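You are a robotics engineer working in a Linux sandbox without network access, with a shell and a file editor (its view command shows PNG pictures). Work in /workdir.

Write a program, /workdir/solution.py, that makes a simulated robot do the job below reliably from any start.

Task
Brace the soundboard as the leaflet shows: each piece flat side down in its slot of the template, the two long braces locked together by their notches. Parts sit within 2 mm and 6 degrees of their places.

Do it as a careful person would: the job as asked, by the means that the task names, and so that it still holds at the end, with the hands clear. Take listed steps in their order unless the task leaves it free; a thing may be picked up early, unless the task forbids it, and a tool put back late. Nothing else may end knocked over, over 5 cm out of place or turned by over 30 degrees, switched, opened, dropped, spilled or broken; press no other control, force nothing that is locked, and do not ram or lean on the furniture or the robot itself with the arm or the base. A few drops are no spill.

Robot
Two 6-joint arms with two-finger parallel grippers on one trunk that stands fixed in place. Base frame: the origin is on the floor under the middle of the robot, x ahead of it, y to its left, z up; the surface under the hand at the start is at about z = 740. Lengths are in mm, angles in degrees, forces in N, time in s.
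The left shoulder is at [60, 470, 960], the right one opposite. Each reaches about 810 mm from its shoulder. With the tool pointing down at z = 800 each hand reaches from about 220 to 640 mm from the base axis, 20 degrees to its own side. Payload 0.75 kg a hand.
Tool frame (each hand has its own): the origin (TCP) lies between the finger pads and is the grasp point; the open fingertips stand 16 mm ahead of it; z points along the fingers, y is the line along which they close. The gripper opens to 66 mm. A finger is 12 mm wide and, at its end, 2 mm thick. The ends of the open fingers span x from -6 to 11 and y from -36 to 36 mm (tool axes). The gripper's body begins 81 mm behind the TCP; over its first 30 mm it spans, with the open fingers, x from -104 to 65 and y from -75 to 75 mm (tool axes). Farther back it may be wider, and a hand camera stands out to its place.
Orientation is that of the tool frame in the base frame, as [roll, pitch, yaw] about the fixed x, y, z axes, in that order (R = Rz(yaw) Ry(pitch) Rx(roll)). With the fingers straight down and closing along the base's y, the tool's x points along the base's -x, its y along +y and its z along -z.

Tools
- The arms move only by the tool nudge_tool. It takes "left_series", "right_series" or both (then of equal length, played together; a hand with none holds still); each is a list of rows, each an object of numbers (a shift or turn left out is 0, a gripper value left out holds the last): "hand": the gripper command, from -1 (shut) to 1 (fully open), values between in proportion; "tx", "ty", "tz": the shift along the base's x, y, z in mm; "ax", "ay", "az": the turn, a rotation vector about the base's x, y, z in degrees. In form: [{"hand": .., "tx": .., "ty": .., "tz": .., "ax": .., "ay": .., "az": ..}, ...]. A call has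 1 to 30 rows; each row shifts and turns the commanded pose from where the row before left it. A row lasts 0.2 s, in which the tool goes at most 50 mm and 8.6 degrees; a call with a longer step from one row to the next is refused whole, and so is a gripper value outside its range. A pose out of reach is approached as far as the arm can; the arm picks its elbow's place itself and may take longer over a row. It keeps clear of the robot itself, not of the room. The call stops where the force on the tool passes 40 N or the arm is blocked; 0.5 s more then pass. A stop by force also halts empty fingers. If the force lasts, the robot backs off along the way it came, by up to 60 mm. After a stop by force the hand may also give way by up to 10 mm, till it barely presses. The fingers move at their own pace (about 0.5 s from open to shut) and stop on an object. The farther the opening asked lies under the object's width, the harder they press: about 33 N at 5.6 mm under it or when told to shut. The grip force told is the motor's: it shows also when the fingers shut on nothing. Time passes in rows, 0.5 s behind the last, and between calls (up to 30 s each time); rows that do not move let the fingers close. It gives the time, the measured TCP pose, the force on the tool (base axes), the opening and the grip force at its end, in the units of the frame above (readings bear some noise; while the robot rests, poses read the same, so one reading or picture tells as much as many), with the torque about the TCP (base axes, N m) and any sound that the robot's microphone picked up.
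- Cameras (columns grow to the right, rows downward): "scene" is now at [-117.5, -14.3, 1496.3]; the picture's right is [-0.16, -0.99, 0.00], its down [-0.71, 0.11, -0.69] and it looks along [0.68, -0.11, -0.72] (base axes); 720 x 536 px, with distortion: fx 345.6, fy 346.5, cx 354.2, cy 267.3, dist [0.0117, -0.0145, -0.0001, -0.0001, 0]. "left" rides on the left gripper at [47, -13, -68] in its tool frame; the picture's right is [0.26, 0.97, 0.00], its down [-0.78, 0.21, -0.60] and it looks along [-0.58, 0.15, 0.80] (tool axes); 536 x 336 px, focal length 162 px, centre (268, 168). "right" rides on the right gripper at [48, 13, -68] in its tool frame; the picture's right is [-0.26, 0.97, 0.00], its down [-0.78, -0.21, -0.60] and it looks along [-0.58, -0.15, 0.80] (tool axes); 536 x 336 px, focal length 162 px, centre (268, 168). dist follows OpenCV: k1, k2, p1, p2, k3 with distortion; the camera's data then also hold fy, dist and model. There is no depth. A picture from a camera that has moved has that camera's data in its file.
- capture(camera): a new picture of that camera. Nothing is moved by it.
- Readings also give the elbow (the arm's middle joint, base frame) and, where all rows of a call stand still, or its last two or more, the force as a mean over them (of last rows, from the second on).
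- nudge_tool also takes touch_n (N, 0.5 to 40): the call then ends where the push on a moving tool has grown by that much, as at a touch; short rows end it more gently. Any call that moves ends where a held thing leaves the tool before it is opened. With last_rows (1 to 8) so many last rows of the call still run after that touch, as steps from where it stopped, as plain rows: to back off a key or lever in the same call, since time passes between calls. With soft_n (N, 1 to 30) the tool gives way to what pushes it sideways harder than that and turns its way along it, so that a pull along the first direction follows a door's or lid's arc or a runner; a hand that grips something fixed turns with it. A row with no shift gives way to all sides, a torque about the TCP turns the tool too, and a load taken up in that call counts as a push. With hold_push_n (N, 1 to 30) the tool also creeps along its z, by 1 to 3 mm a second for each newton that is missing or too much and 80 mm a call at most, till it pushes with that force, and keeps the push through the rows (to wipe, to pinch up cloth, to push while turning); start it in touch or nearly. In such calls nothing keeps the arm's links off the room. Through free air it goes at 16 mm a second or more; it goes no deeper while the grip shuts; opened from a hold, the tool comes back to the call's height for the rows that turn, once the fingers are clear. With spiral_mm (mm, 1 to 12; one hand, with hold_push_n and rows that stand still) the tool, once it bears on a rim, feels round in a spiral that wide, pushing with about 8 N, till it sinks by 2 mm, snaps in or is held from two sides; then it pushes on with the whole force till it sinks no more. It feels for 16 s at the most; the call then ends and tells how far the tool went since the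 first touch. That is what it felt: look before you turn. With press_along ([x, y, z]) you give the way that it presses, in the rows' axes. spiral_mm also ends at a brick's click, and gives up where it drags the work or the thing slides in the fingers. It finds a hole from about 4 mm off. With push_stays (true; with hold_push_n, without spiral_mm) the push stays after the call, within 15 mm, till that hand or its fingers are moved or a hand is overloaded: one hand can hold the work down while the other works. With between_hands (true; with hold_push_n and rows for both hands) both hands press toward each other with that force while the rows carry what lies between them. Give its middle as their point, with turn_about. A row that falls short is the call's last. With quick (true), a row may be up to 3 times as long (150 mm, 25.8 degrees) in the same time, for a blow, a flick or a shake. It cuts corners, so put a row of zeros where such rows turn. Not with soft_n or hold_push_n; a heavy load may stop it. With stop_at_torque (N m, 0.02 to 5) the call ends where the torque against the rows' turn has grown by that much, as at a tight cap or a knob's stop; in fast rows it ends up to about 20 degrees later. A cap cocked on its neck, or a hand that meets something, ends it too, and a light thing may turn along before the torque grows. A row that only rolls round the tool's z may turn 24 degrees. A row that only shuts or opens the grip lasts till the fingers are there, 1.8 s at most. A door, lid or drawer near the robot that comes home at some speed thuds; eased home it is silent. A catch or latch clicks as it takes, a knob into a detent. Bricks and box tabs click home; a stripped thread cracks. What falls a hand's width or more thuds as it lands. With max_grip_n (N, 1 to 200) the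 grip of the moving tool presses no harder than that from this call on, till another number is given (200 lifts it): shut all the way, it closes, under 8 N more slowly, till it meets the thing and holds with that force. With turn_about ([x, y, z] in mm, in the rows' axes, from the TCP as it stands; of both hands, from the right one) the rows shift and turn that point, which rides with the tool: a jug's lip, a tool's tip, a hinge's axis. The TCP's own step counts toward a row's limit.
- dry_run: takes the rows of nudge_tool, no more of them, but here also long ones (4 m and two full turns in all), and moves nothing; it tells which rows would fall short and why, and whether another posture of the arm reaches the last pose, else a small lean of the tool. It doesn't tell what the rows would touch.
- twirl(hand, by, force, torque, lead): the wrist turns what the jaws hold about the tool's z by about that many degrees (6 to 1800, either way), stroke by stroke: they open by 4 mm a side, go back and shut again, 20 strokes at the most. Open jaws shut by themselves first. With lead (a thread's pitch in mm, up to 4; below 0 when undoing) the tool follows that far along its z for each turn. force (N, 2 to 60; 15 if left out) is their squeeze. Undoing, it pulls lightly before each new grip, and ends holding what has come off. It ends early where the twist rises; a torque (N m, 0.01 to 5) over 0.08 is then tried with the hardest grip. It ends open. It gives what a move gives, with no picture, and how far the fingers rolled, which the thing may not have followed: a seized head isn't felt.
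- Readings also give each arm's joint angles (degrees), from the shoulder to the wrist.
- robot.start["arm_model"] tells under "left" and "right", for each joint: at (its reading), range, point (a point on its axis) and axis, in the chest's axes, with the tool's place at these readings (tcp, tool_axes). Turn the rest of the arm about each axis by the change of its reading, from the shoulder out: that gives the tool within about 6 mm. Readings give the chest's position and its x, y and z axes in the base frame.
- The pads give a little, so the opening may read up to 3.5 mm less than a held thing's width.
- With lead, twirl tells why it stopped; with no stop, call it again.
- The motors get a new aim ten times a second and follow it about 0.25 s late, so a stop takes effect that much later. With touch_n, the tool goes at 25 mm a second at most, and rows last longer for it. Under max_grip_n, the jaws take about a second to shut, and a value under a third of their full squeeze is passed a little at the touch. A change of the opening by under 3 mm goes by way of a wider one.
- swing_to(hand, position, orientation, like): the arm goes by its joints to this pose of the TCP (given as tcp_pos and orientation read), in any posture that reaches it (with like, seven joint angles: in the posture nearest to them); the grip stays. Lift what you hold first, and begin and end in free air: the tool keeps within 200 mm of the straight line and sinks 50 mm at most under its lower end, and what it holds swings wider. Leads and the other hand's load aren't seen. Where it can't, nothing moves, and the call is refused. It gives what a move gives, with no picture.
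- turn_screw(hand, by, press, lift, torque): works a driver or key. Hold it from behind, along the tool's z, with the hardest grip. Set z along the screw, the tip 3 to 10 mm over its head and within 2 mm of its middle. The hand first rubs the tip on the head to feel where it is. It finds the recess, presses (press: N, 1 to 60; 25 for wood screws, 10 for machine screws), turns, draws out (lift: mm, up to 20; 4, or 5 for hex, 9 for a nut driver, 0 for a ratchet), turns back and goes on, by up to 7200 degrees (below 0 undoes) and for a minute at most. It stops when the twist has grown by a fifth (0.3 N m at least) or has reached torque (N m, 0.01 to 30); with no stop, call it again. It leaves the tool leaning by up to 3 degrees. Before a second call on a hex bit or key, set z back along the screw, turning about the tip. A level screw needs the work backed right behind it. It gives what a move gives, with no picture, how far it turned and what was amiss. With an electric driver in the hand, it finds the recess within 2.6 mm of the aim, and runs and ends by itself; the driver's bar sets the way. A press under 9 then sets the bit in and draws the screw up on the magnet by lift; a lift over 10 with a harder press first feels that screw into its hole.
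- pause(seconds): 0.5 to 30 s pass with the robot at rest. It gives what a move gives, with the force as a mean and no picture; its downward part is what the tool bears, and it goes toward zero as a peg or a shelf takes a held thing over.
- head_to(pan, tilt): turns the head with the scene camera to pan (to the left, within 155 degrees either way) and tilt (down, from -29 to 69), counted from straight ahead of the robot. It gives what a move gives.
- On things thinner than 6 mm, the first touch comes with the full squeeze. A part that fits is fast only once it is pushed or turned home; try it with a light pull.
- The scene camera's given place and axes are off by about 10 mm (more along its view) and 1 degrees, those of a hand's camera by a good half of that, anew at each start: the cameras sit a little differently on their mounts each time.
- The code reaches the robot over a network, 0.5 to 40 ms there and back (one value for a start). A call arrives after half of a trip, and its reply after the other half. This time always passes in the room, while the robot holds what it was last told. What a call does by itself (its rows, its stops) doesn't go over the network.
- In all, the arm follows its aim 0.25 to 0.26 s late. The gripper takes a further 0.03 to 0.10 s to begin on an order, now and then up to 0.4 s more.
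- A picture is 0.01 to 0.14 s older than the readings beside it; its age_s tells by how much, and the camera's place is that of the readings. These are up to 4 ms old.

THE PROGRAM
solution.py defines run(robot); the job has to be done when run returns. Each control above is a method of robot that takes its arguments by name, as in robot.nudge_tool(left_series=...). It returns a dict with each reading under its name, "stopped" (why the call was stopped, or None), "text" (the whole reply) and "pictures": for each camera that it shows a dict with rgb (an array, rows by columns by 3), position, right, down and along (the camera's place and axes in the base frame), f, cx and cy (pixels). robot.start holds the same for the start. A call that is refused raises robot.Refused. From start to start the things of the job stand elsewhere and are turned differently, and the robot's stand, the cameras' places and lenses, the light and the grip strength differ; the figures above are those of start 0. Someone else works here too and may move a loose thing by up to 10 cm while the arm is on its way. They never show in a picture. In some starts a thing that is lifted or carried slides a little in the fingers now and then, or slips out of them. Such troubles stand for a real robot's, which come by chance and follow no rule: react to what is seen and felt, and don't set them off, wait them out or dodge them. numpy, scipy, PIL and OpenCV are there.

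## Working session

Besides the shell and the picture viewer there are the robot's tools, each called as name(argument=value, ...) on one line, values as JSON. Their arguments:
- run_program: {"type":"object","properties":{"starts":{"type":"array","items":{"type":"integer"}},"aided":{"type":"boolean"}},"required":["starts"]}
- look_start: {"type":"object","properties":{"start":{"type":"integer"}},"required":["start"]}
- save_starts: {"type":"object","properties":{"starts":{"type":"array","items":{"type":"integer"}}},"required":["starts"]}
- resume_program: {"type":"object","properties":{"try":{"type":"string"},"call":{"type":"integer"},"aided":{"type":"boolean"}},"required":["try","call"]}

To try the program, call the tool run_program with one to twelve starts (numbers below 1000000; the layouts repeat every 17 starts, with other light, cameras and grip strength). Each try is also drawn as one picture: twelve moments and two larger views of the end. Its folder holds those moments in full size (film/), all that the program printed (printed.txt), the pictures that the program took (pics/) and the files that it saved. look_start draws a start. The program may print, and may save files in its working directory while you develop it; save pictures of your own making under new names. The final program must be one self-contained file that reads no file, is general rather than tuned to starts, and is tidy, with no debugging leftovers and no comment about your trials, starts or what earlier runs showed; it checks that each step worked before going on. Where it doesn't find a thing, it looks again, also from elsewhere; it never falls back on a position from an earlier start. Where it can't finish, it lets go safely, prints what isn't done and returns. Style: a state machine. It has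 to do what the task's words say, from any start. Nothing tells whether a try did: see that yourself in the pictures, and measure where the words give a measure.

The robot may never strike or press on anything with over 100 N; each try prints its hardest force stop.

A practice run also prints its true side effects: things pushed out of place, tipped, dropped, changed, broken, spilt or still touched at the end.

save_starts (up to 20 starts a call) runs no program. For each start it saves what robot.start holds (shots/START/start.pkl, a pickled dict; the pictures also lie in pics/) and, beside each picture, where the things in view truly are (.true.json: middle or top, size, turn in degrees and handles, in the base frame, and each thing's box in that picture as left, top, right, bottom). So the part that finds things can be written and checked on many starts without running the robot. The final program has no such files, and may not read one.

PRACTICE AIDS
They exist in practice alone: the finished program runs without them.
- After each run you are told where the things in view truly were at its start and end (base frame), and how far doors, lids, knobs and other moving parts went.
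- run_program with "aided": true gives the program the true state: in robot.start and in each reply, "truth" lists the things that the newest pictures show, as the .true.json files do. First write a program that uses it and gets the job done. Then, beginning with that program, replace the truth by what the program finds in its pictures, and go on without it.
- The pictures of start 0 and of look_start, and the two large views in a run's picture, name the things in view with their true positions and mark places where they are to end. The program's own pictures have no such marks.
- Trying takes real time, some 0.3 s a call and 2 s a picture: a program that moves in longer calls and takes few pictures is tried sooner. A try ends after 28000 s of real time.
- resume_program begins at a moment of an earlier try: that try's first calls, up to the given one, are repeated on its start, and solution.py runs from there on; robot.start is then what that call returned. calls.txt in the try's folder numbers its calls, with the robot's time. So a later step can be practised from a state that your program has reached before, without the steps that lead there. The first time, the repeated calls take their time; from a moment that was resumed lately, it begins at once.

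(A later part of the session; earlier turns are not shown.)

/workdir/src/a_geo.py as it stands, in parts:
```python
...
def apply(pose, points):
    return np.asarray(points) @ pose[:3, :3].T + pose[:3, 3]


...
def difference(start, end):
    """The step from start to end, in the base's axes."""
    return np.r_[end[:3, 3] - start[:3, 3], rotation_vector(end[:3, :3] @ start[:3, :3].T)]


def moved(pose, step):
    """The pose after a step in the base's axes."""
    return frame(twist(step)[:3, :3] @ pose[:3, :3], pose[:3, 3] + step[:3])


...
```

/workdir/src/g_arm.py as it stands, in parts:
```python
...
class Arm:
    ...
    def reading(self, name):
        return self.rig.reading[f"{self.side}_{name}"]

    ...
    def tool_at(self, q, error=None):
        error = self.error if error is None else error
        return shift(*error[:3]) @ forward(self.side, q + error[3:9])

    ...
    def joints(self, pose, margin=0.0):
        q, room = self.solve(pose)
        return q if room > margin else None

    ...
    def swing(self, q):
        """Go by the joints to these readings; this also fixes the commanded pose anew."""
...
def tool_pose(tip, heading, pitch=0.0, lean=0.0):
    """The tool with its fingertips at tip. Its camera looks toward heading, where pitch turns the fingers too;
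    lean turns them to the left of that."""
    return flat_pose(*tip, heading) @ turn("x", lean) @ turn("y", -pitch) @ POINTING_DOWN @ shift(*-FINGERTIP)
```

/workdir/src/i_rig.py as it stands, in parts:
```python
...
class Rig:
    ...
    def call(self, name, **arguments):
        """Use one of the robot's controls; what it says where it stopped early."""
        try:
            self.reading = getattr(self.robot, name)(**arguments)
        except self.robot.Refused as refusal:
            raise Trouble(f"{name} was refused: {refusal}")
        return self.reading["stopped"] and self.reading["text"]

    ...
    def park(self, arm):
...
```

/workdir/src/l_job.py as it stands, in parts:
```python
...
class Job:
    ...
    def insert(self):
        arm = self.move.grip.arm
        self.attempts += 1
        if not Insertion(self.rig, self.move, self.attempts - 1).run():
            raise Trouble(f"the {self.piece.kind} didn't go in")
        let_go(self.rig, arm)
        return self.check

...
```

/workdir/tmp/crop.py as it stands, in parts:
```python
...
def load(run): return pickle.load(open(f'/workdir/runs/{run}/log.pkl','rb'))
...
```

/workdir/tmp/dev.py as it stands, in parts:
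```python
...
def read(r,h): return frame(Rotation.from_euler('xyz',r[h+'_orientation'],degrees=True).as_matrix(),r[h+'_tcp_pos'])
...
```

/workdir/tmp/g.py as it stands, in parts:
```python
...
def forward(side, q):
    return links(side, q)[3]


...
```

```bash
cd /workdir; cat src/i_rig.py src/j_plan.py
```

```text
# ----------------------------------------------------------------------------
# The robot as a whole: looking, and finding a way through the air
# ----------------------------------------------------------------------------

TRAVEL_GAP = 20.0
HANDS_APART = 28.0
# Views from which an arm's errors are learnt: bearing from the template, radius, height, heading, pitch, lean
LESSONS = ((0, 560, 900, 0, 10, 0), (-12, 620, 860, 0, 25, 0), (10, 540, 840, -60, 0, -10),
           (-10, 540, 840, 60, 0, 10), (0, 660, 830, 0, 35, 0), (0, 470, 900, 0, 15, 15), (0, 570, 830, 140, 0, 0))


class Rig:
    def __init__(self, robot):
        self.robot, self.reading = robot, robot.start
        self.arms = [Arm(self, side) for side in SIDE]
        self.template = self.ground = self.scene = None
        self.pieces = []

    def call(self, name, **arguments):
        """Use one of the robot's controls; what it says where it stopped early."""
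        try:
            self.reading = getattr(self.robot, name)(**arguments)
        except self.robot.Refused as refusal:
            raise Trouble(f"{name} was refused: {refusal}")
        return self.reading["stopped"] and self.reading["text"]

    def other(self, arm):
        return self.arms[arm is self.arms[0]]

    def nearest(self, point):
        return min(self.arms, key=lambda arm: norm(point - shoulder(arm.side)))

    def standing(self, without=None):
        held = [arm.load for arm in self.arms]
        return [piece for piece in self.pieces if piece is not without and piece not in held]

    def relief(self, without=None):
        return Relief(self.ground, self.standing(without))

    # Looking

    def look_over_bench(self):
        """A picture of the whole bench with the arms out of the way; False where the template doesn't show."""
        for arm in self.arms:
            self.park(arm)
        picture = self.robot.capture(camera="scene")["pictures"]["scene"]
        if self.template:
            scene = View("scene", picture, self.scene.pose, self.scene.spread, self.gains)
        else:
            scene = View("scene", picture, given_pose(picture), None)
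            self.template = Template.search(scene)
            if not self.template:
                return False
            self.gains = self.template.gains(scene)
            scene.balance(self.gains)
        scene.hidden = shadow(scene, self.arms[0].parts() + self.arms[1].parts())
        self.scene, self.ground = scene, Ground(self.template, scene)
        return True

    def blind_spots(self, camera, arm, tool, opening):
        return shadow(camera, [apply(tool, part) for part in finger_parts(opening)] + self.other(arm).parts())

    def look(self, arm):
        """A view of a hand's camera, set right by the template where that shows."""
        picture = self.robot.capture(camera=arm.side)["pictures"][arm.side]
        view = View(arm.side, picture, arm.camera_at(arm.q), arm.camera_spread())
        view.q = arm.q
        view.hidden = self.blind_spots(view, arm, arm.tool_at(arm.q), arm.opening)
        view.covered = shadow(view, [apply(piece.pose, piece.shape.corners) for piece in self.standing()]
                              + [apply(each.pose @ each.hold, each.load.shape.corners) for each in self.arms if each.load])
        if self.template.locate(view, 3 if len(arm.sightings) < 4 else 1):
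            arm.learn(view)
        self.ground.carve(view)
        return view

    def calibrate(self, arm):
        foot = shoulder(arm.side) * [1, 1, 0]
        toward = np.arctan2(*(self.template.pose[:3, 3] - foot)[1::-1]) / DEG
        views = []
        for bearing, radius, height, heading, pitch, lean in LESSONS:
            tip = foot + apply(turn("z", toward + bearing), [radius, 0, height])
            path = self.route(arm, tool_pose(tip, toward + heading * SIDE[arm.side], pitch, lean), self.relief(), 30)
            if path:
                arm.move(path)
                views.append(self.look(arm))
        if len(arm.sightings) < 3:
            raise Trouble(f"the {arm.side} hand's camera doesn't find the template")
        arm.find_fingertips(views)

    def view_of(self, arm, shape, pose, spread, suits=lambda eye: True):
        """Look at a piece from the place that tells most about it, among those that suit; None if there is none."""
        relief, points, choices = self.relief(), arm.points(), []
        middle, foot = apply(pose, shape.high * [0, 0, 0.6]), shoulder(arm.side)
        for heading in np.arctan2(*(middle - foot)[1::-1]) / DEG + np.arange(-120, 121, 24):
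            for pitch, aside in ((0, 20), (15, 25), (30, 20), (30, 36)):
                for distance in np.array([0, 40, 90, 150]) + max(100, 0.45 * shape.length):
                    tool = tool_pose((0, 0, 0), heading, pitch)
                    sight = (tool @ turn("y", -aside))[:3, 2]
                    tool = shift(*middle - distance * sight - (tool @ arm.mount())[:3, 3]) @ tool
                    camera = Camera(self.robot.start["pictures"][arm.side], tool @ arm.mount())
                    if (suits(camera.eye) and arm.joints(tool, 2) is not None and self.apart(arm, apply(tool, points))
                            and relief.over(relief.near, apply(tool, points)).min() > 14):
                        camera.hidden = self.blind_spots(camera, arm, tool, arm.opening)
                        choices.append((shape.doubt(camera, pose, spread), tool))
                        break
        for _, tool in sorted(choices, key=lambda choice: choice[0]):
            path = self.route(arm, tool, relief)
            if path:
                arm.move(path)
                return self.look(arm)
        return None

    # Moving

    def apart(self, arm, points):
        """Whether these points keep clear of the other arm."""
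        other = self.other(arm)
        solid = np.vstack([apply(other.pose, other.points())] + [filled(part, (12, 4, 4)) for part in other.parts()[-2:]])
        return cKDTree(solid).query(points[::2], distance_upper_bound=HANDS_APART)[0].min() >= HANDS_APART

    def route(self, arm, pose, relief, least=-np.inf):
        """Joint readings that lead up, across and down to a pose; None where there is no way."""
        arm.correction = np.eye(4)
        start, goal, points = arm.q, arm.joints(pose, -4), arm.points()
        if goal is None or relief.over(relief.near, apply(pose, points)).min() < least:
            return None
        for drawn_in in (0, 25, 50):
            shares = np.r_[0, eased(int((abs(goal - start).max() + drawn_in) / 4) + 3)][:, None]
            across = start + shares * (goal - start) + drawn_in * np.sin(np.pi * shares) * [0, -0.8, 1, 0, -0.2, 0]
            lifts = [TRAVEL_GAP - relief.over(relief.near, apply(arm.tool_at(q), points)).min() for q in across]
            lifts = ndimage.uniform_filter1d(ndimage.maximum_filter1d(np.maximum(lifts, 0), 5), 5)
            if lifts.max() > 250:
                continue
            path = ([arm.lifted(start, lifts[0] * part) for part in eased(int(lifts[0] / 9 + 1.9))]
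                    + [arm.lifted(q, lift) for q, lift in zip(across, lifts)]
                    + [arm.lifted(goal, lifts[-1] * (1 - part)) for part in eased(int(lifts[-1] / 7 + 1.9))])
            if all(q is not None for q in path) and self.apart(arm, np.vstack(
                    [np.r_[apply(arm.tool_at(q), points[::5]), filled(arm_parts(arm.side, q)[0], (8, 3, 3))]
                     for q in path[len(path) // 4::2]])):
                return path
        return None

    def travel(self, arm, pose):
        path = self.route(arm, pose, self.relief())
        if not path:
            raise Trouble(f"the {arm.side} arm finds no way")
        arm.move(path)

    def park(self, arm):
        pose = tool_pose((270, -455 * SIDE[arm.side], 1030), 0)
        if not self.ground:
            arm.swing(arm.joints(pose))
        elif norm(arm.pose[:3, 3] - pose[:3, 3]) > 50:
            self.travel(arm, pose)


# ----------------------------------------------------------------------------
# Choosing a hand and a grip. What one grip can't carry to its slot is set down
# on the way, where either hand can take it again.
# ----------------------------------------------------------------------------

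TAKING_GAP, LEAVING_GAP = 13.0, 5.0


def tip_height(shape):
    return 1.2 if shape.thin else 5.5


class Grip:
    """How a hand holds a piece: the tool's pose in the piece's frame."""

    def __init__(self, arm, shape, along, heading, pitch):
        self.arm, self.shape, self.along, self.heading, self.pitch = arm, shape, along, heading, pitch
        self.tip = np.array([along, 0, tip_height(shape) + 5 * abs(np.sin(pitch * DEG))])
        self.pose = tool_pose(self.tip, heading, pitch)
        self.cost = ((pitch - 8) / 28) ** 2 + (along / (0.2 * shape.length)) ** 2

    def askew(self, skew, lean):
        """The tool's pose for taking the piece askew; the closing fingers bring it into line."""
        return shift(*self.tip) @ turn("z", skew) @ turn("x", lean) @ shift(*-self.tip) @ self.pose


def tipped(shape, lean=0.0, pitch=0.0):
    """A piece tipped onto the edge or the corner that the two turns bring down."""
    corner = np.array([np.sign(pitch) * shape.length / 2, -np.sign(lean) * shape.width / 2, 0])
    return shift(*corner) @ turn("x", lean) @ turn("y", pitch) @ shift(*-corner)


class Planner:
    """Finds the cheapest next move of a piece toward one of the slots."""

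    def __init__(self, rig, piece, slot, shunned):
        self.rig, self.piece, self.shunned = rig, piece, shunned
        self.relief, shape = rig.relief(piece), piece.shape
        alongs = (-40, -20, 0) if shape.notch else (0,) if shape.length < 60 else np.array([-2, -1, 0, 1, 2]) * 12
        self.grips = [Grip(arm, shape, along, heading, pitch) for arm in rig.arms for along in alongs
                      for heading in (0, 180) for pitch in (-24, -12, 0, 10, 20, 28, 35, 41)]
        self.hands = {(arm, gap): hand_points(arm.side, shape.width + gap)
                      for arm in rig.arms for gap in (LEAVING_GAP, TAKING_GAP, TAKING_GAP + 6)}
        self.goals = [(slot, rig.template.slot(slot) @ turn("z", yaw)) for yaw in ((0,) if shape.notch else (0, 180))]
        self.cost, self.move = self.best()

    def awkwardness(self, arm, tool, gap):
        room = arm.solve(tool)[1]
        if room < 1:
            return np.inf
        points, relief = apply(tool, self.hands[arm, gap]), self.relief
        if relief.over(relief.known, points).min() < -0.5 or relief.over(relief.near, points[FINGER_POINTS:]).min() < 9:
            return np.inf
        wider = apply(tool, self.hands[arm, TAKING_GAP + 6][:FINGER_POINTS])
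        crowded = (relief.over(relief.likely, points) < -0.5).sum() + 0.5 * (relief.over(relief.likely, wider) < -0.5).sum()
        return 6 / room + 0.02 * crowded

    def taking(self, grip, pose, square=False):
        """The least cost of taking the piece at a pose, and the tool's pose for it in the piece's frame."""
        ways = [(0, 0)] if square or grip.shape.length > 60 else [(skew, lean) for skew in (0, -15, 15, -30, 30)
                                                                  for lean in (0, -10, 10, -18, 18, -25, 25)]
        best = np.inf, None
        for cost, skew, lean in sorted(((skew / 20) ** 2 + (lean / 10) ** 2, skew, lean) for skew, lean in ways):
            if cost < best[0]:
                tool = grip.askew(skew, lean)
                best = min(best, (cost + self.awkwardness(grip.arm, pose @ tool, TAKING_GAP), tool), key=first)
        return best

    def inserting(self, grip):
        """The least cost of putting the piece in a slot, the slot's name, the goal, and the lean that it takes."""
        best = np.inf, None, None, 0
        for lean in (0, -8, 8, -14, 14, -20, 20, -26, 26) if grip.shape.length < 60 else (0,):
            for name, goal in self.goals:
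                cost = (lean / 7) ** 2
                if cost < best[0]:
                    tool = raised(goal, SLOT_DEPTH * grip.shape.thin) @ tipped(grip.shape, lean) @ grip.pose
                    best = min(best, (cost + self.awkwardness(grip.arm, tool, LEAVING_GAP), name, goal, lean), key=first)
        return best

    def resting_places(self):
        """Poses on the bench before the board, or on the template, where the piece would lie flat."""
        shape, ground = self.piece.shape, self.rig.ground
        for x in range(-200, 121, 40):
            for y in (-190, -120, -90, -60):
                for yaw in range(0, 360 if shape.notch else 180, 45):
                    pose = self.rig.template.pose @ flat_pose(x, y, 0, yaw)
                    cells = ground.cells(apply(pose, shape.bulk * (1 + 5 / shape.high)))
                    heights = self.relief.likely[cells] - SLOT_DEPTH * ground.slots[cells]
                    top = heights.max()
                    if (top in (BENCH_Z, FLOOR_Z + SLOT_DEPTH) and ground.bench[cells].all()
                            and (heights == top).mean() > (0.75 if shape.thin else 0.99)):
                        yield raised(pose, top - FLOOR_Z)

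    def best(self):
        """The move to make, or None."""
        takes = [(grip, *self.taking(grip, self.piece.pose)) for grip in self.grips]
        takes = [(grip, cost + grip.cost + 3 * self.shunned.count((grip.arm, grip.along)), tool)
                 for grip, cost, tool in takes if cost < np.inf]
        ends = {grip: self.inserting(grip) for grip in self.grips}
        moves = [(cost + ends[grip][0], Move(grip, tool, *ends[grip][1:])) for grip, cost, tool in takes]
        if min(map(first, moves), default=np.inf) > RELAY_COST:
            onward = [grip for grip in self.grips if ends[grip][0] < np.inf]
            for place in self.resting_places():
                rest = min((grip.cost + ends[grip][0] + self.taking(grip, place, True)[0] for grip in onward), default=np.inf)
                if rest < np.inf:
                    moves += [(RELAY_COST + rest + cost + self.awkwardness(grip.arm, place @ grip.pose, LEAVING_GAP),
                               Move(grip, tool, None, place, 0)) for grip, cost, tool in takes]
        return min([(np.inf, None)] + moves, key=first)


RELAY_COST = 3.0
FINGER_POINTS = 408
Move = namedtuple("Move", "grip taking slot goal lean")


def first(entries):
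    return entries[0]
```

```bash
cd /workdir; cat src/k_skill.py src/l_job.py; cat tmp/dbg.py tmp/build.sh tmp/lg.sh
```

```text
# ----------------------------------------------------------------------------
# Finding out exactly how a piece lies
# ----------------------------------------------------------------------------

LYING = spread_of(4, 4, 0.7, 1, 0.3, 4)
ANYHOW = spread_of(4, 4, 4, 8, 5, 5)
IN_HAND = spread_of(3, 0.4, 1.5, 0.8, 3, 0.5)
IN_SLOT = spread_of(2, 2, 2, 4, 2, 2)


class Lost(Trouble):
    """A piece isn't where it was thought to be."""


def measure(rig, piece, views, expected, spread):
    """The piece's pose by these views, searched for about the expected one."""
    shape = piece.shape
    others = [(other.shape, other.pose) for other in rig.standing(piece) if norm((other.pose - expected)[:3, 3]) < 300]
    fit = Fit(shape, views, expected, expected, spread, others)
    for seed in range(2):
        if fit.share > 0.85:
            break
        start = settle(shape, views, expected, spread * (1 + 2 * seed), seed=seed)[0]
        fit = max(fit, Fit(shape, views, start, expected, spread, others), key=lambda each: each.worth)
    return fit


def sure(fit, piece):
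    if fit.share < 0.55:
        raise Lost(f"the {piece.kind} doesn't show where it should be")
    return fit


def views_round(rig, shape, pose, count):
    """Views of a place from several sides."""
    arm, views = rig.nearest(pose[:3, 3]), []
    for _ in range(count):
        view = rig.view_of(arm, shape, pose, ANYHOW, lambda eye: all(norm(eye - other.eye) > 70 for other in views))
        views += [view] if view else []
    return views


def hunt(rig, kind, places, yaw=0.0, piece=None):
    """Look closely for a piece over these places, however it may lie; None if it isn't there."""
    shape = SHAPES[kind]
    views = views_round(rig, shape, flat_pose(*places.mean(0), yaw), 3)
    piece, fits = piece or Piece(kind, None), []
    for pose, _ in candidates(shape, views + [rig.scene], places, stances(kind), 4) if views else []:
        fits.append(measure(rig, piece, views, pose, ANYHOW))
    fit = max(fits, key=lambda each: each.worth, default=None)
    if not fit or fit.share < 0.7:
        return None
    piece.pose, piece.views = fit.pose, views
    return piece


def examine(rig, piece):
    """Look closely at a piece that stands upright; of a long brace, find which one it is and which way it lies."""
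    def from_the_side(eye):
        x, y, z = apply(inverse(piece.pose), eye)
        return not piece.shape.notch or abs(y) > max(0.6 * z, 1.2 * abs(x))

    view = rig.view_of(rig.nearest(piece.pose[:3, 3]), piece.shape, piece.pose, LYING, from_the_side)
    if not view:
        raise Lost(f"the {piece.kind} can't be looked at")
    fits = [measure(rig, piece, [view], piece.pose @ turn("z", yaw), LYING) for yaw in ((0, 180) if piece.shape.notch else (0,))]
    piece.pose, piece.views = sure(max(fits, key=lambda each: each.worth), piece).pose, [view]
    if piece.shape.notch:
        up = notch_contrast(view, piece.pose, True) > notch_contrast(view, piece.pose, False)
        kind = "notched long brace" if up else "lapped long brace"
        for other in rig.pieces:
            if other.kind == kind and not other.slot:
                other.kind = piece.kind
        piece.kind = kind


def inspect(rig, arm, watch):
    """Measure how the piece lies in the hand: by the hand's camera and, with watch, by the other hand's too."""
    piece = arm.load
    own = rig.look(arm)
    arm.adopt(own)
    expected = piece.pose = arm.pose @ arm.hold
    fit = measure(rig, piece, [own], expected, IN_HAND)
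    view = watch and watch(fit)
    if view:
        fit = measure(rig, piece, [own, view], expected, IN_HAND)
    arm.adopt(sure(fit, piece).views[0])
    piece.pose, arm.hold = fit.pose, inverse(arm.pose) @ fit.pose


def misfit(shape, pose, goal):
    """How far a piece is from a goal: the largest shift along it and across it, and the height of its highest corner."""
    corners = shape.corners[::2]
    miss = apply(inverse(goal) @ pose, corners) - corners
    return abs(miss[:, 0]).max(), abs(miss[:, 1]).max(), miss[:, 2].max()


# ----------------------------------------------------------------------------
# Handling a piece
# ----------------------------------------------------------------------------

DOWN = np.array([0, 0, -1.0])


def take(rig, piece, move):
    arm, shape = move.grip.arm, piece.shape
    rig.park(rig.other(arm))
    rig.travel(arm, raised(piece.pose @ move.taking, 30))
    fit = sure(measure(rig, piece, piece.views + [rig.look(arm)], piece.pose, ANYHOW if shape.thin else LYING), piece)
    arm.adopt(fit.views[-1])
    piece.pose, piece.views = fit.pose, []
    tool = piece.pose @ move.taking
    arm.set_fingers(shape.width + TAKING_GAP)
    arm.glide(raised(tool, 16), within=1.2)
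    arm.glide(tool, pace=4, within=1.0, tries=3)
    debug("grasp", rig, arm, tool)
    arm.relax()
    arm.set_fingers(0)
    if not arm.grips(shape):
        raise Lost(f"the fingers missed the {piece.kind}")
    seen = offset(move.taking, inverse(piece.pose) @ arm.pose)
    arm.load, arm.hold = piece, inverse(move.grip.pose @ twist(seen * [1, 0, 1, 0, 1, 0]))
    arm.glide(raised(arm.pose, 15), pace=4)


def let_go(rig, arm):
    piece = arm.load
    arm.relax()
    piece.pose = arm.pose @ arm.hold
    arm.set_fingers(piece.shape.width + LEAVING_GAP)
    arm.load = None
    arm.glide(raised(arm.pose, 22), pace=3)
    arm.set_fingers(FULLY_OPEN)


def set_down(rig, move):
    arm = move.grip.arm
    rig.travel(arm, raised(move.goal, 10) @ inverse(arm.hold))
    inspect(rig, arm, None)
    tool = move.goal @ inverse(arm.hold)
    arm.glide(raised(tool, 4), pace=3, within=1.5)
    arm.press([(tool, 3 * DOWN, 6), (tool, 3 * DOWN, 2)])
    debug("down", rig, arm, move.goal)
    let_go(rig, arm)


class Insertion:
    """Dips a corner of a piece into its slot, pushes it into the slot's corner, and lays the piece flat."""

    def __init__(self, rig, move, attempt):
        self.rig, self.arm, self.goal, self.last_lean = rig, move.grip.arm, move.goal, move.lean
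        self.shape = shape = self.arm.load.shape
        dip = 8.0 if shape.notch == "down" else np.arctan(1.3 / (shape.width - 1.6)) / DEG
        leans = [np.sign(move.lean) * max(dip, abs(move.lean))] if move.lean else [dip, -dip]
        ways = [(lean, self.tilt(end)) for lean in leans for end in (1, -1)]
        room = {way: self.arm.solve(self.tool(*way))[1] for way in ways}
        ways.sort(key=lambda way: -room[way])
        self.lean, self.pitch = ways[attempt % max(1, sum(value > 2 for value in room.values()))]
        self.along, self.across = np.sign(self.pitch) * self.goal[:3, 0], -np.sign(self.lean) * self.goal[:3, 1]

    def tilt(self, end):
        """The pitch that brings this end down: for a thin piece, far enough to keep the fingers off the template."""
        x, _, z = apply(inverse(self.arm.hold), FINGERTIP)
        if self.shape.thin:
            return end * (5.5 - np.clip(z, -2, 1)) / (self.shape.length / 2 - end * x) / DEG
        return end * (0.01 if self.shape.notch == "down" else 2) / self.shape.length / DEG

    def tool(self, lean, pitch, inward=(0, 0), height=0.0):
        at = shift(-np.sign(pitch) * inward[0], np.sign(lean) * inward[1], height)
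        return self.goal @ at @ tipped(self.shape, lean, pitch) @ inverse(self.arm.hold)

    def tipped_at(self, inward, height):
        return self.tool(self.lean, self.pitch, inward, height)

    def hover(self, inward, height):
        rig, arm = self.rig, self.arm
        rig.park(rig.other(arm))
        rig.travel(arm, self.tipped_at(inward, height + 7))
        inspect(rig, arm, lambda fit: rig.view_of(rig.other(arm), self.shape, fit.pose, fit.spread))
        arm.glide(self.tipped_at(inward, height + 3), pace=3, within=0.9 if inward[0] else 0.6)
        debug("hover", rig, arm, self.goal)

    def into_corner(self):
        self.hover((2, 2), SLOT_DEPTH)
        self.arm.press([(self.tipped_at((2, 2), 1.5), 3.5 * DOWN, 7),
                        (self.tipped_at((0, 2), 1.5), 3.5 * DOWN + 4 * self.along, 6),
                        (self.tipped_at((0, 0), 0.5), 3.5 * DOWN + 2 * self.along + 4 * self.across, 7)])
        debug("corner", self.rig, self.arm, self.goal)

    def over_notch(self):
        """Lead the lapped brace into the other's notch, and feel along for its own."""
        self.hover((0, 1.5), 2 * NOTCH_DEPTH)
        self.arm.press([(self.tipped_at((0, 1.5), 14.5), 3 * DOWN, 6),
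                        (self.tipped_at((0, 0.5), 13), 3 * DOWN + 3 * self.across, 5),
                        (self.tipped_at((0, 0.5), 6), 3 * DOWN + 2 * self.across, 6)])
        for way in (1, -1, 2, -2, 3, -3):
            debug("notch", self.rig, self.arm, self.goal)
            if self.height() < 5.5:
                break
            self.arm.press([(self.tipped_at((0, 0.5), 6), 3 * DOWN + self.across, 1),
                            (self.tipped_at((-way, 0.5), 6), 3 * DOWN + self.across + 1.5 * np.sign(way) * self.along, 8)])
        self.along = 0 * self.along
        self.arm.press([(self.tipped_at((0, 1), 1.5), 3.5 * DOWN, 5), (self.tipped_at((0, 0.5), 1), 3.5 * DOWN + 3 * self.across, 4)])
        debug("corner", self.rig, self.arm, self.goal)

    def height(self):
        return (inverse(self.goal) @ self.arm.pose @ self.arm.hold)[2, 3]

    def run(self):
        """Whether the piece is in far enough to be let go."""
        rig, arm, shape = self.rig, self.arm, self.shape
        self.over_notch() if shape.notch == "down" else self.into_corner()
        flat = self.tool(self.last_lean, 0.7 * self.pitch * shape.thin)
        arm.press([(self.tipped_at((0, 0), 0.5), 3.5 * DOWN + 2 * self.along + 4 * self.across, 1),
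                   (flat, 5 * DOWN + self.along + 1.5 * self.across, 8), (flat, 6 * DOWN, 3)])
        debug("flat", rig, arm, self.goal)
        arm.relax()
        inspect(rig, arm, lambda fit: rig.look(rig.other(arm)))
        debug("seen", rig, arm, self.goal)
        corners = apply(inverse(self.goal) @ arm.load.pose, shape.corners[::2])
        lows = np.sort(corners[:, 2])
        deep = lows[:2].mean() < 1.9 if shape.thin or self.last_lean else lows[-1] < 1.7
        return deep and max(misfit(shape, arm.load.pose, self.goal)[:2]) < 1.6 + abs(self.last_lean) / 15


# ----------------------------------------------------------------------------
# The job, as a state machine: each state does one step and names the next
# ----------------------------------------------------------------------------

MOST_SETBACKS = 10


class Job:
    def __init__(self, robot):
        self.rig = Rig(robot)
        self.piece = self.move = None
        self.setbacks, self.attempts, self.shunned = 0, 0, []

    def run(self):
        state = self.prepare
        while state:
            try:
                state = state()
            except Trouble as trouble:
                print(f"Setback: {trouble}")
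                self.setbacks += 1
                if isinstance(trouble, Lost) and self.piece in self.rig.standing():
                    self.rig.pieces.remove(self.piece)
                state = self.recover if self.setbacks < 2 * MOST_SETBACKS else None
        print("Not done: " + ", ".join(self.open_slots()) if self.open_slots() else "All pieces are in their slots.")

    def open_slots(self):
        return [name for name in SLOTS if all(piece.slot != name for piece in self.rig.pieces)]

    def loose(self, kind):
        return [piece for piece in self.rig.pieces if piece.kind == kind and not piece.slot]

    def unexplained(self):
        places = self.rig.ground.places()
        for piece in self.rig.pieces:
            places = beside(piece, places)
        return places

    def prepare(self):
        rig = self.rig
        if not rig.look_over_bench():
            raise Trouble("the template doesn't show")
        self.take_stock()
        for arm in rig.arms:
            rig.calibrate(arm)
            rig.park(arm)
        return self.survey

    def take_stock(self):
        missing = [kind for kind, *_ in SLOTS.values()]
        for piece in self.rig.pieces:
            missing.remove(piece.kind)
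        self.rig.pieces += survey(self.rig.scene, missing, self.unexplained())

    def survey(self):
        self.piece = None
        self.rig.look_over_bench()
        self.take_stock()
        return self.choose if self.open_slots() else None

    def choose(self):
        name = self.open_slots()[0]
        pieces = self.loose(SLOTS[name][0])
        if not pieces:
            return self.search
        self.piece = min(pieces, key=lambda piece: Planner(self.rig, piece, name, []).cost) if pieces[1:] else pieces[0]
        return self.examine

    def search(self):
        rig, kind = self.rig, SLOTS[self.open_slots()[0]][0]
        for places in heaps(self.unexplained()):
            self.piece = hunt(rig, kind, places)
            if self.piece:
                rig.pieces.append(self.piece)
                return self.plan
        raise Trouble(f"the {kind} isn't to be found")

    def examine(self):
        rig, piece = self.rig, self.piece
        if piece.shape.thin:
            places = rig.ground.points(BENCH_Z)[::2, ::2].reshape(-1, 3)
            near = np.linalg.norm(places[:, :2] - piece.pose[:2, 3], axis=1) < 28
            found = hunt(rig, piece.kind, places[near] + [0, 0, rig.ground.fixed[rig.ground.cells(piece.pose[:3, 3])] - BENCH_Z],
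                         yaw_of(piece.pose), piece)
            if not found:
                raise Lost(f"the {piece.kind} doesn't show where it should be")
        else:
            examine(rig, piece)
        return self.plan if piece.kind == SLOTS[self.open_slots()[0]][0] else self.choose

    def plan(self):
        self.move = Planner(self.rig, self.piece, self.open_slots()[0], self.shunned).move
        if not self.move:
            raise Trouble(f"no hand can bring the {self.piece.kind} to its slot")
        return self.take

    def take(self):
        self.shunned.append((self.move.grip.arm, self.move.grip.along))
        take(self.rig, self.piece, self.move)
        self.shunned.pop()
        self.attempts = 0
        return self.insert if self.move.slot else self.set_down

    def set_down(self):
        set_down(self.rig, self.move)
        return self.survey

    def insert(self):
        arm = self.move.grip.arm
        self.attempts += 1
        if not Insertion(self.rig, self.move, self.attempts - 1).run():
            raise Trouble(f"the {self.piece.kind} didn't go in")
        let_go(self.rig, arm)
        return self.check

    def check(self):
        rig, piece, move = self.rig, self.piece, self.move
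        fit = sure(measure(rig, piece, [rig.look(arm) for arm in rig.arms], move.goal, IN_SLOT), piece)
        piece.pose = fit.pose
        along, across, height = misfit(piece.shape, piece.pose, move.goal)
        debug_check(piece, move, along, across, height)
        if max(along, across) > 1.6 or height > 1.5:
            raise Trouble(f"the {piece.kind} isn't seated")
        piece.slot, piece.pose = move.slot, move.goal
        rig.template.filled.add(move.slot)
        self.setbacks, self.shunned = 0, []
        rig.park(rig.other(move.grip.arm))
        return self.survey

    def recover(self):
        rig = self.rig
        for arm in rig.arms:
            if arm.load and not arm.grips(arm.load.shape):
                rig.pieces.remove(arm.load)
                arm.load = None
            if not arm.load and arm.opening < FULLY_OPEN - 5:
                arm.set_fingers(arm.opening + 8)
            if arm.pose[2, 3] < FLOOR_Z + 45:
                arm.glide(raised(arm.pose, 22), pace=4)
            if not arm.load:
                arm.set_fingers(FULLY_OPEN)
        if self.setbacks > MOST_SETBACKS:
            return None
        if any(arm.load for arm in rig.arms):
            return self.insert if self.move.slot else self.set_down
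        return self.survey if all(arm.fingertips for arm in rig.arms) else self.prepare


def run(robot):
    Job(robot).run()


import pickle, time
np.set_printoptions(precision=2, suppress=True, linewidth=220)
LOG = []; CALLS = []
def debug(tag, rig, arm, goal):
    print("  %-8s" % tag, offset(goal, arm.pose @ arm.hold if arm.load else arm.pose), "F", np.array(arm.reading("contact_force")), "open", arm.opening, "call", NCALL[0])
def debug_check(piece, move, *a):
    print("  CHECK", move.slot, np.array(a), offset(move.goal, piece.pose))
NCALL = [0]
class Spy:
    def __init__(self, robot): self._r = robot
    def __getattr__(self, name):
        v = getattr(self._r, name)
        if name in ("start", "Refused"): return v
        def f(**kw):
            NCALL[0] += 1; r = v(**kw)
            if r.get("stopped"): print("STOP", NCALL[0], name, r["stopped"], "|", r["text"][:400])
            elif "sound" in r.get("text", "").lower() or "thud" in r.get("text", ""): print("SOUND", NCALL[0], [l for l in r["text"].split("\n") if "sound" in l.lower() or "thud" in l])
            return r
        return f
_measure = measure
NPIC = [0]
def draw(fit, tag):
    ims = []
    for v in fit.views:
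        k = 3; px = v.project(apply(fit.pose, fit.shape.points)); c = np.clip(np.median(px, 0), [110, 70], v.size - [110, 70]).astype(int)
        if fit.shape.length > 100: k = 1.25; im = v.raw; o = np.zeros(2)
        else: im = v.raw[c[1] - 70:c[1] + 70, c[0] - 110:c[0] + 110]; o = c - [110, 70]
        im = cv2.resize(np.uint8(im[..., ::-1]), None, fx=k, fy=k, interpolation=cv2.INTER_CUBIC)
        for p in (px - o) * k: cv2.circle(im, (int(p[0]), int(p[1])), 0, (255, 0, 0), -1)
        im = cv2.resize(im, (660, 420)); cv2.putText(im, "%s %s %.2f" % (tag, v.name, fit.share), (3, 16), 0, .5, (0, 255, 255), 1); ims.append(im)
    NPIC[0] += 1; cv2.imwrite("fit%03d.jpg" % NPIC[0], np.hstack(ims))
def measure(rig, piece, views, expected, spread):
    LOG.append(dict(kind=piece.kind, expected=expected, spread=spread, others=[(o.kind, o.pose) for o in rig.standing(piece)], T=rig.template.pose,
                    views=[dict(name=v.name, raw=np.uint8(v.raw), pose=v.pose, spread=v.spread, hidden=v.hidden > 0, located=v.located, f=v.focal[0], c=v.centre) for v in views]))
    fit = _measure(rig, piece, views, expected, spread)
    draw(fit, piece.kind)
    print("  fit%03d" % NPIC[0], piece.kind, offset(expected, fit.pose), "sd", np.sqrt(np.diag(fit.spread)), "hits", [len(h) for h in fit.hits], fit.shown, "share %.2f strain %.0f" % (fit.share, fit.strain), [int(v.located) for v in views])
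    return fit
_take = take
def take(rig, piece, move):
    g = move.grip
    print("TAKE", piece.kind, piece.pose[:3, 3].round(1), "yaw %.0f tilt %.0f" % (yaw_of(piece.pose), np.arccos(piece.pose[2, 2]) / DEG), g.arm.side, "along", g.along, "heading", g.heading, "pitch", g.pitch, "askew", offset(g.pose, move.taking)[3:].round(), "->", move.slot or move.goal[:3, 3].round(), "lean", move.lean, "call", NCALL[0], "t", rig.reading["clock"], "cpu %.0f wall %.0f" % (time.process_time(), time.time() - T0))
    return _take(rig, piece, move)
_nc = notch_contrast
def notch_contrast(view, pose, up):
    r = _nc(view, pose, up); print("  notch", up, round(r, 2)); return r
T0 = time.time()
def run(robot):
    try: Job(Spy(robot)).run()
    finally: pickle.dump(LOG, open("log.pkl", "wb")); print("cpu %.0f wall %.0f" % (time.process_time(), time.time() - T0))
cd /workdir; cat src/*.py tmp/dbg.py > solution.py; python -c "import solution"
grep -E "^(TAKE|Setback|STOP|SOUND|Not done|All |cpu|NOTE)|^  (CHECK|notch|${2:-XXX})" /workdir/runs/$1/printed.txt | cut -c1-${3:-190}
```

```bash
cd /workdir; cat tmp/exp3.py; ls runs/013_start0; cat runs/013_start0/printed.txt | head -50
```

```text
import pickle
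def run(robot):
    rig = Rig(robot); L = []; rnd = np.random.default_rng(0)
    for arm in rig.arms: rig.park(arm)
    for arm, tip, hd, p in ((rig.arms[0], (480, 80, 830), -45, 10), (rig.arms[1], (620, -150, 830), 30, 30)):
        q0 = arm.joints(tool_pose(tip, hd, p)); arm.swing(q0)
        for i in range(75):
            mode = i % 3
            goal = arm.joints(moved(arm.tool_at(q0), np.r_[rnd.normal(0, 1.5, 3), rnd.normal(0, 0.3, 3)]), -9)
            start = arm.q; way = np.sign(goal - start); lead = SAG + way * DEAD_BAND
            aims = [start + (goal - start) * t + lead for t in eased(3)]
            if mode: aims += [aims[-1] - np.array([0, (0.35, 0.8)[mode - 1] * way[1], 0, 0, 0, 0]), aims[-1]]
            arm.play([forward(arm.side, a) for a in aims + aims[-1:]])
            q1 = arm.q
            if i % 5 == 0: rig.call("pause", seconds=1.5)
            L.append((arm.side, mode, start, goal, aims[-1], q1, arm.q))
    pickle.dump(L, open("log.pkl", "wb"))
calls.txt
film
film.png
log.pkl
pics
printed.txt
solution.py
```

```bash
cd /workdir; cat tmp/dev.py; cat > tmp/t22.py <<'E'
exec(open('tmp/dev.py').read())
import pickle
np.set_printoptions(precision=2, suppress=True, linewidth=220)
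L=pickle.load(open('runs/013_start0/log.pkl','rb'))
for side in ('left','right'):
  for mode in (0,1,2):
    R=[l for l in L if l[0]==side and l[1]==mode]
    E=[]
    for s,m,start,goal,aim,q1,q2 in R:
        tip=lambda q: apply(forward(side,q),FINGERTIP)
        E.append(np.r_[tip(q1)-tip(goal), (q1-goal)*np.sign(goal-start), tip(q2)-tip(q1)])
    E=np.array(E)
    print(side,mode,'mean',E.mean(0)); print('      sd  ',E.std(0))
for l in L[:24]+L[75:99]:
    s,m,start,goal,aim,q1,q2=l
    print(m,'want',goal-start,'got',q1-start,'aim-q',aim-q1)
E
python tmp/t22.py
```

```text
import glob,pickle,sys,time,json
exec(''.join(open(f).read() for f in sorted(glob.glob('/workdir/src/*.py'))))
np.set_printoptions(suppress=True,linewidth=170,precision=2)
def read(r,h): return frame(Rotation.from_euler('xyz',r[h+'_orientation'],degrees=True).as_matrix(),r[h+'_tcp_pos'])
def blackmask(v):
    g=blurred(v.raw,1); m=((g.max(2)<48)&(g[...,0]<1.2*g[...,1]+1)&(g[...,1]<1.2*g[...,0]+1)).astype(np.uint8)
    m=cv2.morphologyEx(m,cv2.MORPH_OPEN,np.ones((5,5))); return cv2.dilate(m,np.ones((5,5))).astype(np.float32)
left 0 mean [-0.92  1.61 -3.1  -0.11 -0.18 -0.23 -0.04 -0.02 -0.1  -0.01 -0.04  0.04]
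      sd   [1.01 0.99 1.38 0.1  0.25 0.27 0.18 0.26 0.23 0.1  0.14 0.18]
left 1 mean [-1.16  1.11 -2.75 -0.09 -0.11 -0.    0.08  0.13 -0.07  0.06 -0.04  0.06]
      sd   [1.15 0.97 1.95 0.06 0.26 0.24 0.12 0.22 0.17 0.14 0.09 0.17]
left 2 mean [-1.13  1.22 -3.71 -0.05 -0.28  0.14  0.07  0.07 -0.01  0.03 -0.    0.06]
      sd   [0.74 1.11 2.03 0.05 0.18 0.28 0.09 0.2  0.13 0.1  0.07 0.18]
right 0 mean [-2.27 -0.88 -4.68 -0.11 -0.25 -0.17 -0.04  0.02 -0.16  0.05  0.05  0.1 ]
      sd   [1.28 1.25 2.44 0.08 0.24 0.35 0.21 0.33 0.2  0.12 0.14 0.29]
right 1 mean [-2.15 -0.99 -5.04 -0.1  -0.25  0.12 -0.    0.02 -0.05  0.   -0.03  0.07]
      sd   [0.97 1.19 2.36 0.08 0.23 0.32 0.27 0.27 0.3  0.05 0.08 0.14]
right 2 mean [-1.78 -1.69 -4.8  -0.09 -0.21  0.11  0.07  0.04  0.01  0.04  0.01  0.07]
      sd   [1.12 1.19 2.67 0.05 0.25 0.31 0.19 0.28 0.22 0.17 0.06 0.26]
0 want [ 0.    0.63 -0.91 -0.01 -0.01 -0.11] got [ 0.01  0.74 -0.69 -0.01  0.04  0.01] aim-q [ 0.12 -0.56 -1.04 -0.1  -0.2  -0.32]
1 want [-0.39 -0.2   0.39  0.41 -0.88 -0.73] got [-0.2  -0.1   0.46  0.3  -0.75 -0.44] aim-q [-0.31 -1.84 -0.16  0.21 -0.28 -0.49]
2 want [ 0.38 -0.57  0.98 -0.1  -0.58  0.23] got [ 0.31 -0.14  1.01 -0.05 -0.57  0.22] aim-q [ 0.2  -2.19 -0.12 -0.14 -0.16  0.21]
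0 want [-0.19  0.12 -1.46 -0.58  1.27  0.12] got [ 0.02  0.3  -1.31 -0.57  1.49  0.19] aim-q [-0.34 -0.63 -0.96 -0.1  -0.07  0.13]
1 want [-0.35 -0.08 -0.1   0.64 -0.79 -0.46] got [-0.32 -0.03 -0.07  0.85 -0.77 -0.5 ] aim-q [-0.17 -1.8  -0.84 -0.11 -0.17 -0.16]
2 want [ 0.27 -0.19  0.01 -0.49  0.52  0.49] got [ 0.2  -0.05  0.29 -0.52  0.84  0.34] aim-q [ 0.2  -1.89 -0.37 -0.07 -0.17  0.35]
0 want [ 0.23 -0.26 -0.26 -0.63 -0.35  0.86] got [ 0.15 -0.05 -0.5  -0.62  0.03  0.73] aim-q [ 0.2  -1.96 -0.58 -0.11 -0.52  0.33]
1 want [-0.59  0.3  -0.61  1.15  0.18 -0.75] got [-0.5   0.35 -0.49  1.27  0.48 -0.87] aim-q [-0.22 -0.49 -0.93 -0.03 -0.15 -0.08]
2 want [-0.19 -0.43  0.65 -0.13 -1.18 -0.39] got [-0.19  0.07  0.57 -0.08 -0.94 -0.65] aim-q [-0.13 -2.25 -0.01 -0.16 -0.39  0.07]
0 want [ 0.66 -0.97  0.93 -0.84 -0.49  0.77] got [ 0.64 -0.64  1.   -0.98 -0.4   0.88] aim-q [ 0.15 -2.08 -0.17  0.04 -0.24  0.09]
1 want [-0.09  0.17 -1.42  0.77  0.85 -0.28] got [-0.    0.25 -1.38  0.85  1.36 -0.19] aim-q [-0.21 -0.53 -0.86  0.02 -0.36 -0.29]
2 want [-0.67 -0.33  0.82  0.34 -1.43 -0.54] got [-0.53  0.02  1.04  0.33 -1.45 -0.59] aim-q [-0.28 -2.11 -0.31  0.1  -0.13 -0.15]
0 want [ 0.27 -0.17 -0.94 -0.48  0.57  0.71] got [ 0.03 -0.04 -0.92 -0.32  0.95  0.58] aim-q [ 0.37 -1.88 -0.82 -0.26 -0.23  0.32]
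1 want [ 0.03 -0.64  1.42 -0.1  -1.09 -0.74] got [ 0.03 -0.11  1.36 -0.22 -0.86 -0.57] aim-q [ 0.14 -2.29 -0.03  0.02 -0.38 -0.36]
2 want [ 0.55 -0.37 -0.4  -0.71  0.37  1.49] got [ 0.45 -0.24 -0.69 -0.76  0.91  1.38] aim-q [ 0.23 -1.88 -0.52 -0.05 -0.39  0.31]
0 want [-0.37 -0.14  0.62  0.91 -1.06 -0.83] got [-0.14 -0.06  0.42  0.7  -0.94 -0.36] aim-q [-0.35 -1.83  0.11  0.3  -0.27 -0.67]
1 want [-0.07  0.63 -0.85  0.39  0.15 -0.38] got [-0.02  0.83 -0.78  0.57  0.47 -0.38] aim-q [-0.19 -0.65 -0.89 -0.07 -0.16 -0.21]
2 want [ 0.13 -0.59  0.01 -0.49 -0.26  0.17] got [ 0.08 -0.03 -0.02 -0.67  0.03  0.29] aim-q [ 0.18 -2.3  -0.07  0.08 -0.44  0.08]
0 want [ 0.16 -0.94  1.13 -0.01 -0.59 -0.08] got [ 0.09 -0.25  0.65 -0.1  -0.2  -0.07] aim-q [ 0.2  -2.44  0.39 -0.01 -0.54 -0.21]
1 want [-0.11  0.34 -2.09  0.12  1.49  0.09] got [-0.09  0.51 -2.22  0.22  1.72 -0.08] aim-q [-0.15 -0.62 -0.68  0.   -0.08  0.37]
2 want [-0.36 -0.86  1.91  0.4  -1.97 -0.92] got [-0.37 -0.65  2.3   0.52 -2.22 -1.02] aim-q [-0.12 -1.95 -0.48 -0.03  0.11 -0.1 ]
0 want [ 0.48 -0.61  0.61 -0.57 -0.47  0.91] got [ 0.27 -0.05  0.34 -0.27 -0.1   0.29] aim-q [ 0.34 -2.31  0.19 -0.4  -0.52  0.82]
1 want [-0.11  0.28 -1.58 -0.25  1.61  0.57] got [-0.02  0.42 -1.58 -0.32  1.95  0.43] aim-q [-0.22 -0.58 -0.81 -0.02 -0.19  0.33]
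2 want [ 0.23 -1.08  1.72 -0.02 -1.47  0.24] got [ 0.17 -0.5   1.71 -0.04 -1.41  0.28] aim-q [ 0.19 -2.33 -0.08 -0.08 -0.21  0.17]
0 want [ 0.16  0.56 -0.77 -0.04 -0.36 -0.26] got [ 0.03  0.46 -0.15 -0.03 -0.6  -0.12] aim-q [ 0.26 -0.35 -1.43 -0.11  0.09 -0.34]
1 want [ 0.34 -0.26  0.51 -0.34 -0.9   0.64] got [ 0.19  0.01  0.73 -0.39 -0.73  0.38] aim-q [ 0.29 -2.01 -0.31 -0.04 -0.32  0.45]
2 want [ 0.08 -0.36 -0.46  0.5   0.36 -0.65] got [ 0.03 -0.11 -0.28  0.38  0.39 -0.18] aim-q [ 0.18 -2.   -1.    0.22  0.12 -0.67]
0 want [-0.24  0.34 -0.34  0.44 -0.12 -1.5 ] got [-0.04  0.49 -0.13  0.34 -0.26 -1.34] aim-q [-0.33 -0.59 -1.02  0.2  -0.02 -0.36]
1 want [ 0.19 -0.53  0.27 -1.02 -1.01  1.13] got [ 0.05 -0.01  0.57 -1.01 -1.16  1.19] aim-q [ 0.27 -2.27 -0.39 -0.11 -0.01  0.14]
2 want [ 0.06  0.06 -1.66  0.45  1.71  0.21] got [ 0.02  0.39 -2.12  0.57  2.33  0.17] aim-q [ 0.17 -0.79 -0.35 -0.01 -0.47  0.24]
0 want [-0.21 -1.26  1.61  0.35 -0.76 -0.9 ] got [ 0.02 -0.74  1.71  0.37 -0.67 -0.88] aim-q [-0.36 -2.26 -0.19  0.08 -0.24 -0.22]
1 want [-0.25 -0.05 -1.07 -0.43  0.85 -0.06] got [-0.17 -0.04 -0.95 -0.04  1.29 -0.47] aim-q [-0.21 -1.77 -0.93 -0.49 -0.29  0.21]
2 want [ 0.14 -0.69  1.38 -0.37 -2.    1.14] got [ 0.02 -0.16  1.6  -0.32 -1.44  0.79] aim-q [ 0.25 -2.27 -0.31 -0.16 -0.71  0.56]
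0 want [-0.21  0.69 -2.37  0.69  1.   -0.33] got [-0.01  0.75 -2.    0.24  1.36 -0.11] aim-q [-0.33 -0.51 -1.17  0.55 -0.2  -0.43]
1 want [-0.07 -0.34  0.25  0.2  -0.45  0.11] got [ 0.01 -0.06  0.64  0.47 -0.38  0.17] aim-q [-0.21 -2.02 -0.49 -0.17 -0.22  0.14]
2 want [ 0.05  0.68 -1.73 -0.51  0.06  0.12] got [ 0.    0.65 -1.21 -0.79  0.16  0.25] aim-q [ 0.18 -0.42 -1.33  0.17  0.04  0.06]
0 want [-0.13 -1.16  0.86  0.82  0.14 -0.92] got [ 0.01 -0.51  0.87  0.75  0.24 -0.92] aim-q [-0.27 -2.4  -0.1   0.17  0.06 -0.2 ]
1 want [-0.01 -0.54  0.06  0.21 -0.96 -0.45] got [-0.01 -0.12  0.73  0.4  -0.9  -0.75] aim-q [-0.14 -2.17 -0.76 -0.09 -0.21  0.1 ]
2 want [-0.07 -0.26 -0.21 -1.14 -0.89  1.84] got [-0.06  0.06 -0.28 -1.35 -0.69  2.04] aim-q [-0.15 -2.08 -0.74  0.11 -0.34 -0.01]
0 want [ 0.02 -0.64 -0.39  0.67  1.1  -0.51] got [ 0.02 -0.14 -0.14  0.4   1.48 -0.2 ] aim-q [ 0.13 -2.25 -1.06  0.37 -0.24 -0.51]
1 want [-0.11 -0.35 -0.24  0.47 -0.42 -0.77] got [-0.03 -0.11 -0.31  0.25 -0.18 -0.48] aim-q [-0.21 -1.99 -0.73  0.32 -0.39 -0.49]
2 want [ 0.06  0.02  0.33 -0.42 -1.06  0.61] got [-0.01  0.23  0.62 -0.38 -1.06  0.55] aim-q [ 0.2  -0.66 -0.38 -0.14 -0.15  0.27]
0 want [-0.25 -0.11 -0.68  0.91  0.49 -1.87] got [-0.04  0.   -0.13  0.96  0.43 -1.82] aim-q [-0.34 -1.86 -1.36  0.05  0.21 -0.25]
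1 want [-0.01 -0.52 -0.49 -0.16  0.51  0.91] got [ 0.01 -0.09 -0.21 -0.47  0.79  1.07] aim-q [-0.15 -2.18 -1.1   0.21 -0.13  0.04]
2 want [-0.05 -0.34 -0.27 -0.17 -0.64 -0.61] got [ 0.   -0.06 -0.22 -0.16 -0.52 -0.74] aim-q [-0.18 -2.04 -0.86 -0.1  -0.26 -0.07]
0 want [ 0.04 -0.25  0.17 -0.13  0.23  1.16] got [-0.   -0.06  0.11 -0.15  0.65  0.81] aim-q [ 0.17 -1.94 -0.03 -0.08 -0.27  0.55]
1 want [ 0.15 -0.33  0.58 -0.16 -1.36 -0.02] got [ 0.02 -0.01  0.53 -0.18 -1.13 -0.19] aim-q [ 0.26 -2.07 -0.04 -0.09 -0.38 -0.03]
2 want [ 0.27 -0.24  0.26 -0.22 -0.32  1.01] got [ 0.1  -0.05  0.43 -0.3   0.12  0.93] aim-q [ 0.3  -1.94 -0.26 -0.02 -0.6   0.28]
```

```bash
cd /workdir; cat > tmp/t22.py <<'E'
exec(open('tmp/dev.py').read())
import pickle
np.set_printoptions(precision=2, suppress=True, linewidth=220)
L=pickle.load(open('runs/013_start0/log.pkl','rb'))
for side in ('left','right'):
  for mode in (0,1,2):
    R=[l for l in L if l[0]==side and l[1]==mode]
    S=np.array([l[2] for l in R]); G=np.array([l[3] for l in R]); A=np.array([l[4] for l in R]); Q=np.array([l[5] for l in R])
    best=np.zeros((3,6)); P=np.zeros_like(Q)
    for j in range(6):
        r=[]
        for b in np.arange(-2,.5,.02):
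            for d in np.arange(0,1.2,.02):
                p=np.clip(S[:,j],A[:,j]-b-d,A[:,j]-b+d); r.append((np.std(p-Q[:,j])**2+np.mean(p-Q[:,j])**2,b,d))
        e,b,d=min(r); best[:,j]=np.sqrt(e),b,d; P[:,j]=np.clip(S[:,j],A[:,j]-b-d,A[:,j]-b+d)
    tip=lambda q: apply(forward(side,q),FINGERTIP)
    E=np.array([np.r_[tip(q)-tip(p),difference(forward(side,p),forward(side,q))[3:]] for p,q in zip(P,Q)])
    print(side,mode,'rms',best[0],'bias',best[1],'band',best[2],'tip sd',E.std(0))
E
python tmp/t22.py
```

```text
left 0 rms [0.08 0.1  0.25 0.18 0.22 0.22] bias [ 0.02 -1.36 -0.56  0.   -0.14  0.1 ] band [0.28 0.86 0.58 0.14 0.18 0.34] tip sd [0.63 0.68 1.03 0.15 0.15 0.15]
left 1 rms [0.05 0.09 0.2  0.12 0.2  0.14] bias [ 0.02 -1.38 -0.6   0.   -0.1   0.1 ] band [0.24 0.84 0.32 0.02 0.06 0.28] tip sd [0.54 0.54 0.81 0.12 0.14 0.12]
left 2 rms [0.04 0.1  0.25 0.09 0.18 0.12] bias [ 0.02 -1.32 -0.6   0.   -0.1   0.04] band [0.18 0.86 0.28 0.02 0.04 0.2 ] tip sd [0.72 0.73 1.48 0.15 0.15 0.12]
right 0 rms [0.03 0.1  0.28 0.2  0.24 0.17] bias [-0.04 -1.36 -0.68  0.06 -0.26  0.1 ] band [0.3  0.9  0.54 0.14 0.16 0.4 ] tip sd [1.05 0.55 1.46 0.15 0.21 0.12]
right 1 rms [0.06 0.09 0.23 0.26 0.21 0.29] bias [-0.04 -1.4  -0.7   0.08 -0.2  -0.02] band [0.3  0.84 0.3  0.12 0.04 0.32] tip sd [0.71 0.63 1.02 0.15 0.17 0.17]
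right 2 rms [0.03 0.1  0.2  0.19 0.22 0.22] bias [ 0.   -1.38 -0.7   0.06 -0.16 -0.06] band [0.26 0.86 0.24 0.06 0.1  0.22] tip sd [0.66 0.6  0.91 0.15 0.17 0.14]
```

```bash
cd /workdir
cat > tmp/exp4.py <<'E'
import pickle
def run(robot):
    rig = Rig(robot); L = []; rnd = np.random.default_rng(0)
    B = np.array([0,-1.37,-.62,0,-.15,.05]); D = np.array([.26,.86,.45,.1,.12,.3])
    for arm in rig.arms: rig.park(arm)
    for arm, tip, hd, p in ((rig.arms[0], (480, 80, 830), -45, 10), (rig.arms[0], (400, 400, 830), 20, -10), (rig.arms[0], (600, 0, 840), -45, 35), (rig.arms[1], (620, -150, 830), 30, 30), (rig.arms[1], (350, -400, 830), 100, 0)):
        if arm is rig.arms[1]: rig.park(rig.arms[0])
        q0 = arm.joints(tool_pose(tip, hd, p)); arm.swing(q0)
        for i in range(14):
            goal = arm.joints(moved(arm.tool_at(q0), np.r_[rnd.normal(0, 1.5 + 2 * (i % 2), 3), rnd.normal(0, 0.3, 3)]), -9)
            start = arm.q; way = np.sign(goal - start); aim = goal + B + way * D
            c = forward(arm.side, aim); t = rig.reading["clock"]
            r = rig.call("swing_to", hand=arm.side, position=c[:3, 3].tolist(), orientation=Rotation.from_matrix(c[:3, :3]).as_euler("xyz", True).tolist(), like=np.insert(aim, 2, 0).tolist())
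            if i == 0: print(rig.reading["text"][:200])
            q1 = arm.q; dt = rig.reading["clock"] - t
            if i % 5 == 0: rig.call("pause", seconds=1.5)
            L.append((arm.side, tip, start, goal, aim, q1, arm.q, dt))
    pickle.dump(L, open("log.pkl", "wb"))
E
cat src/[a-k]*.py tmp/exp4.py > solution.py
```

```text
(no output)
```

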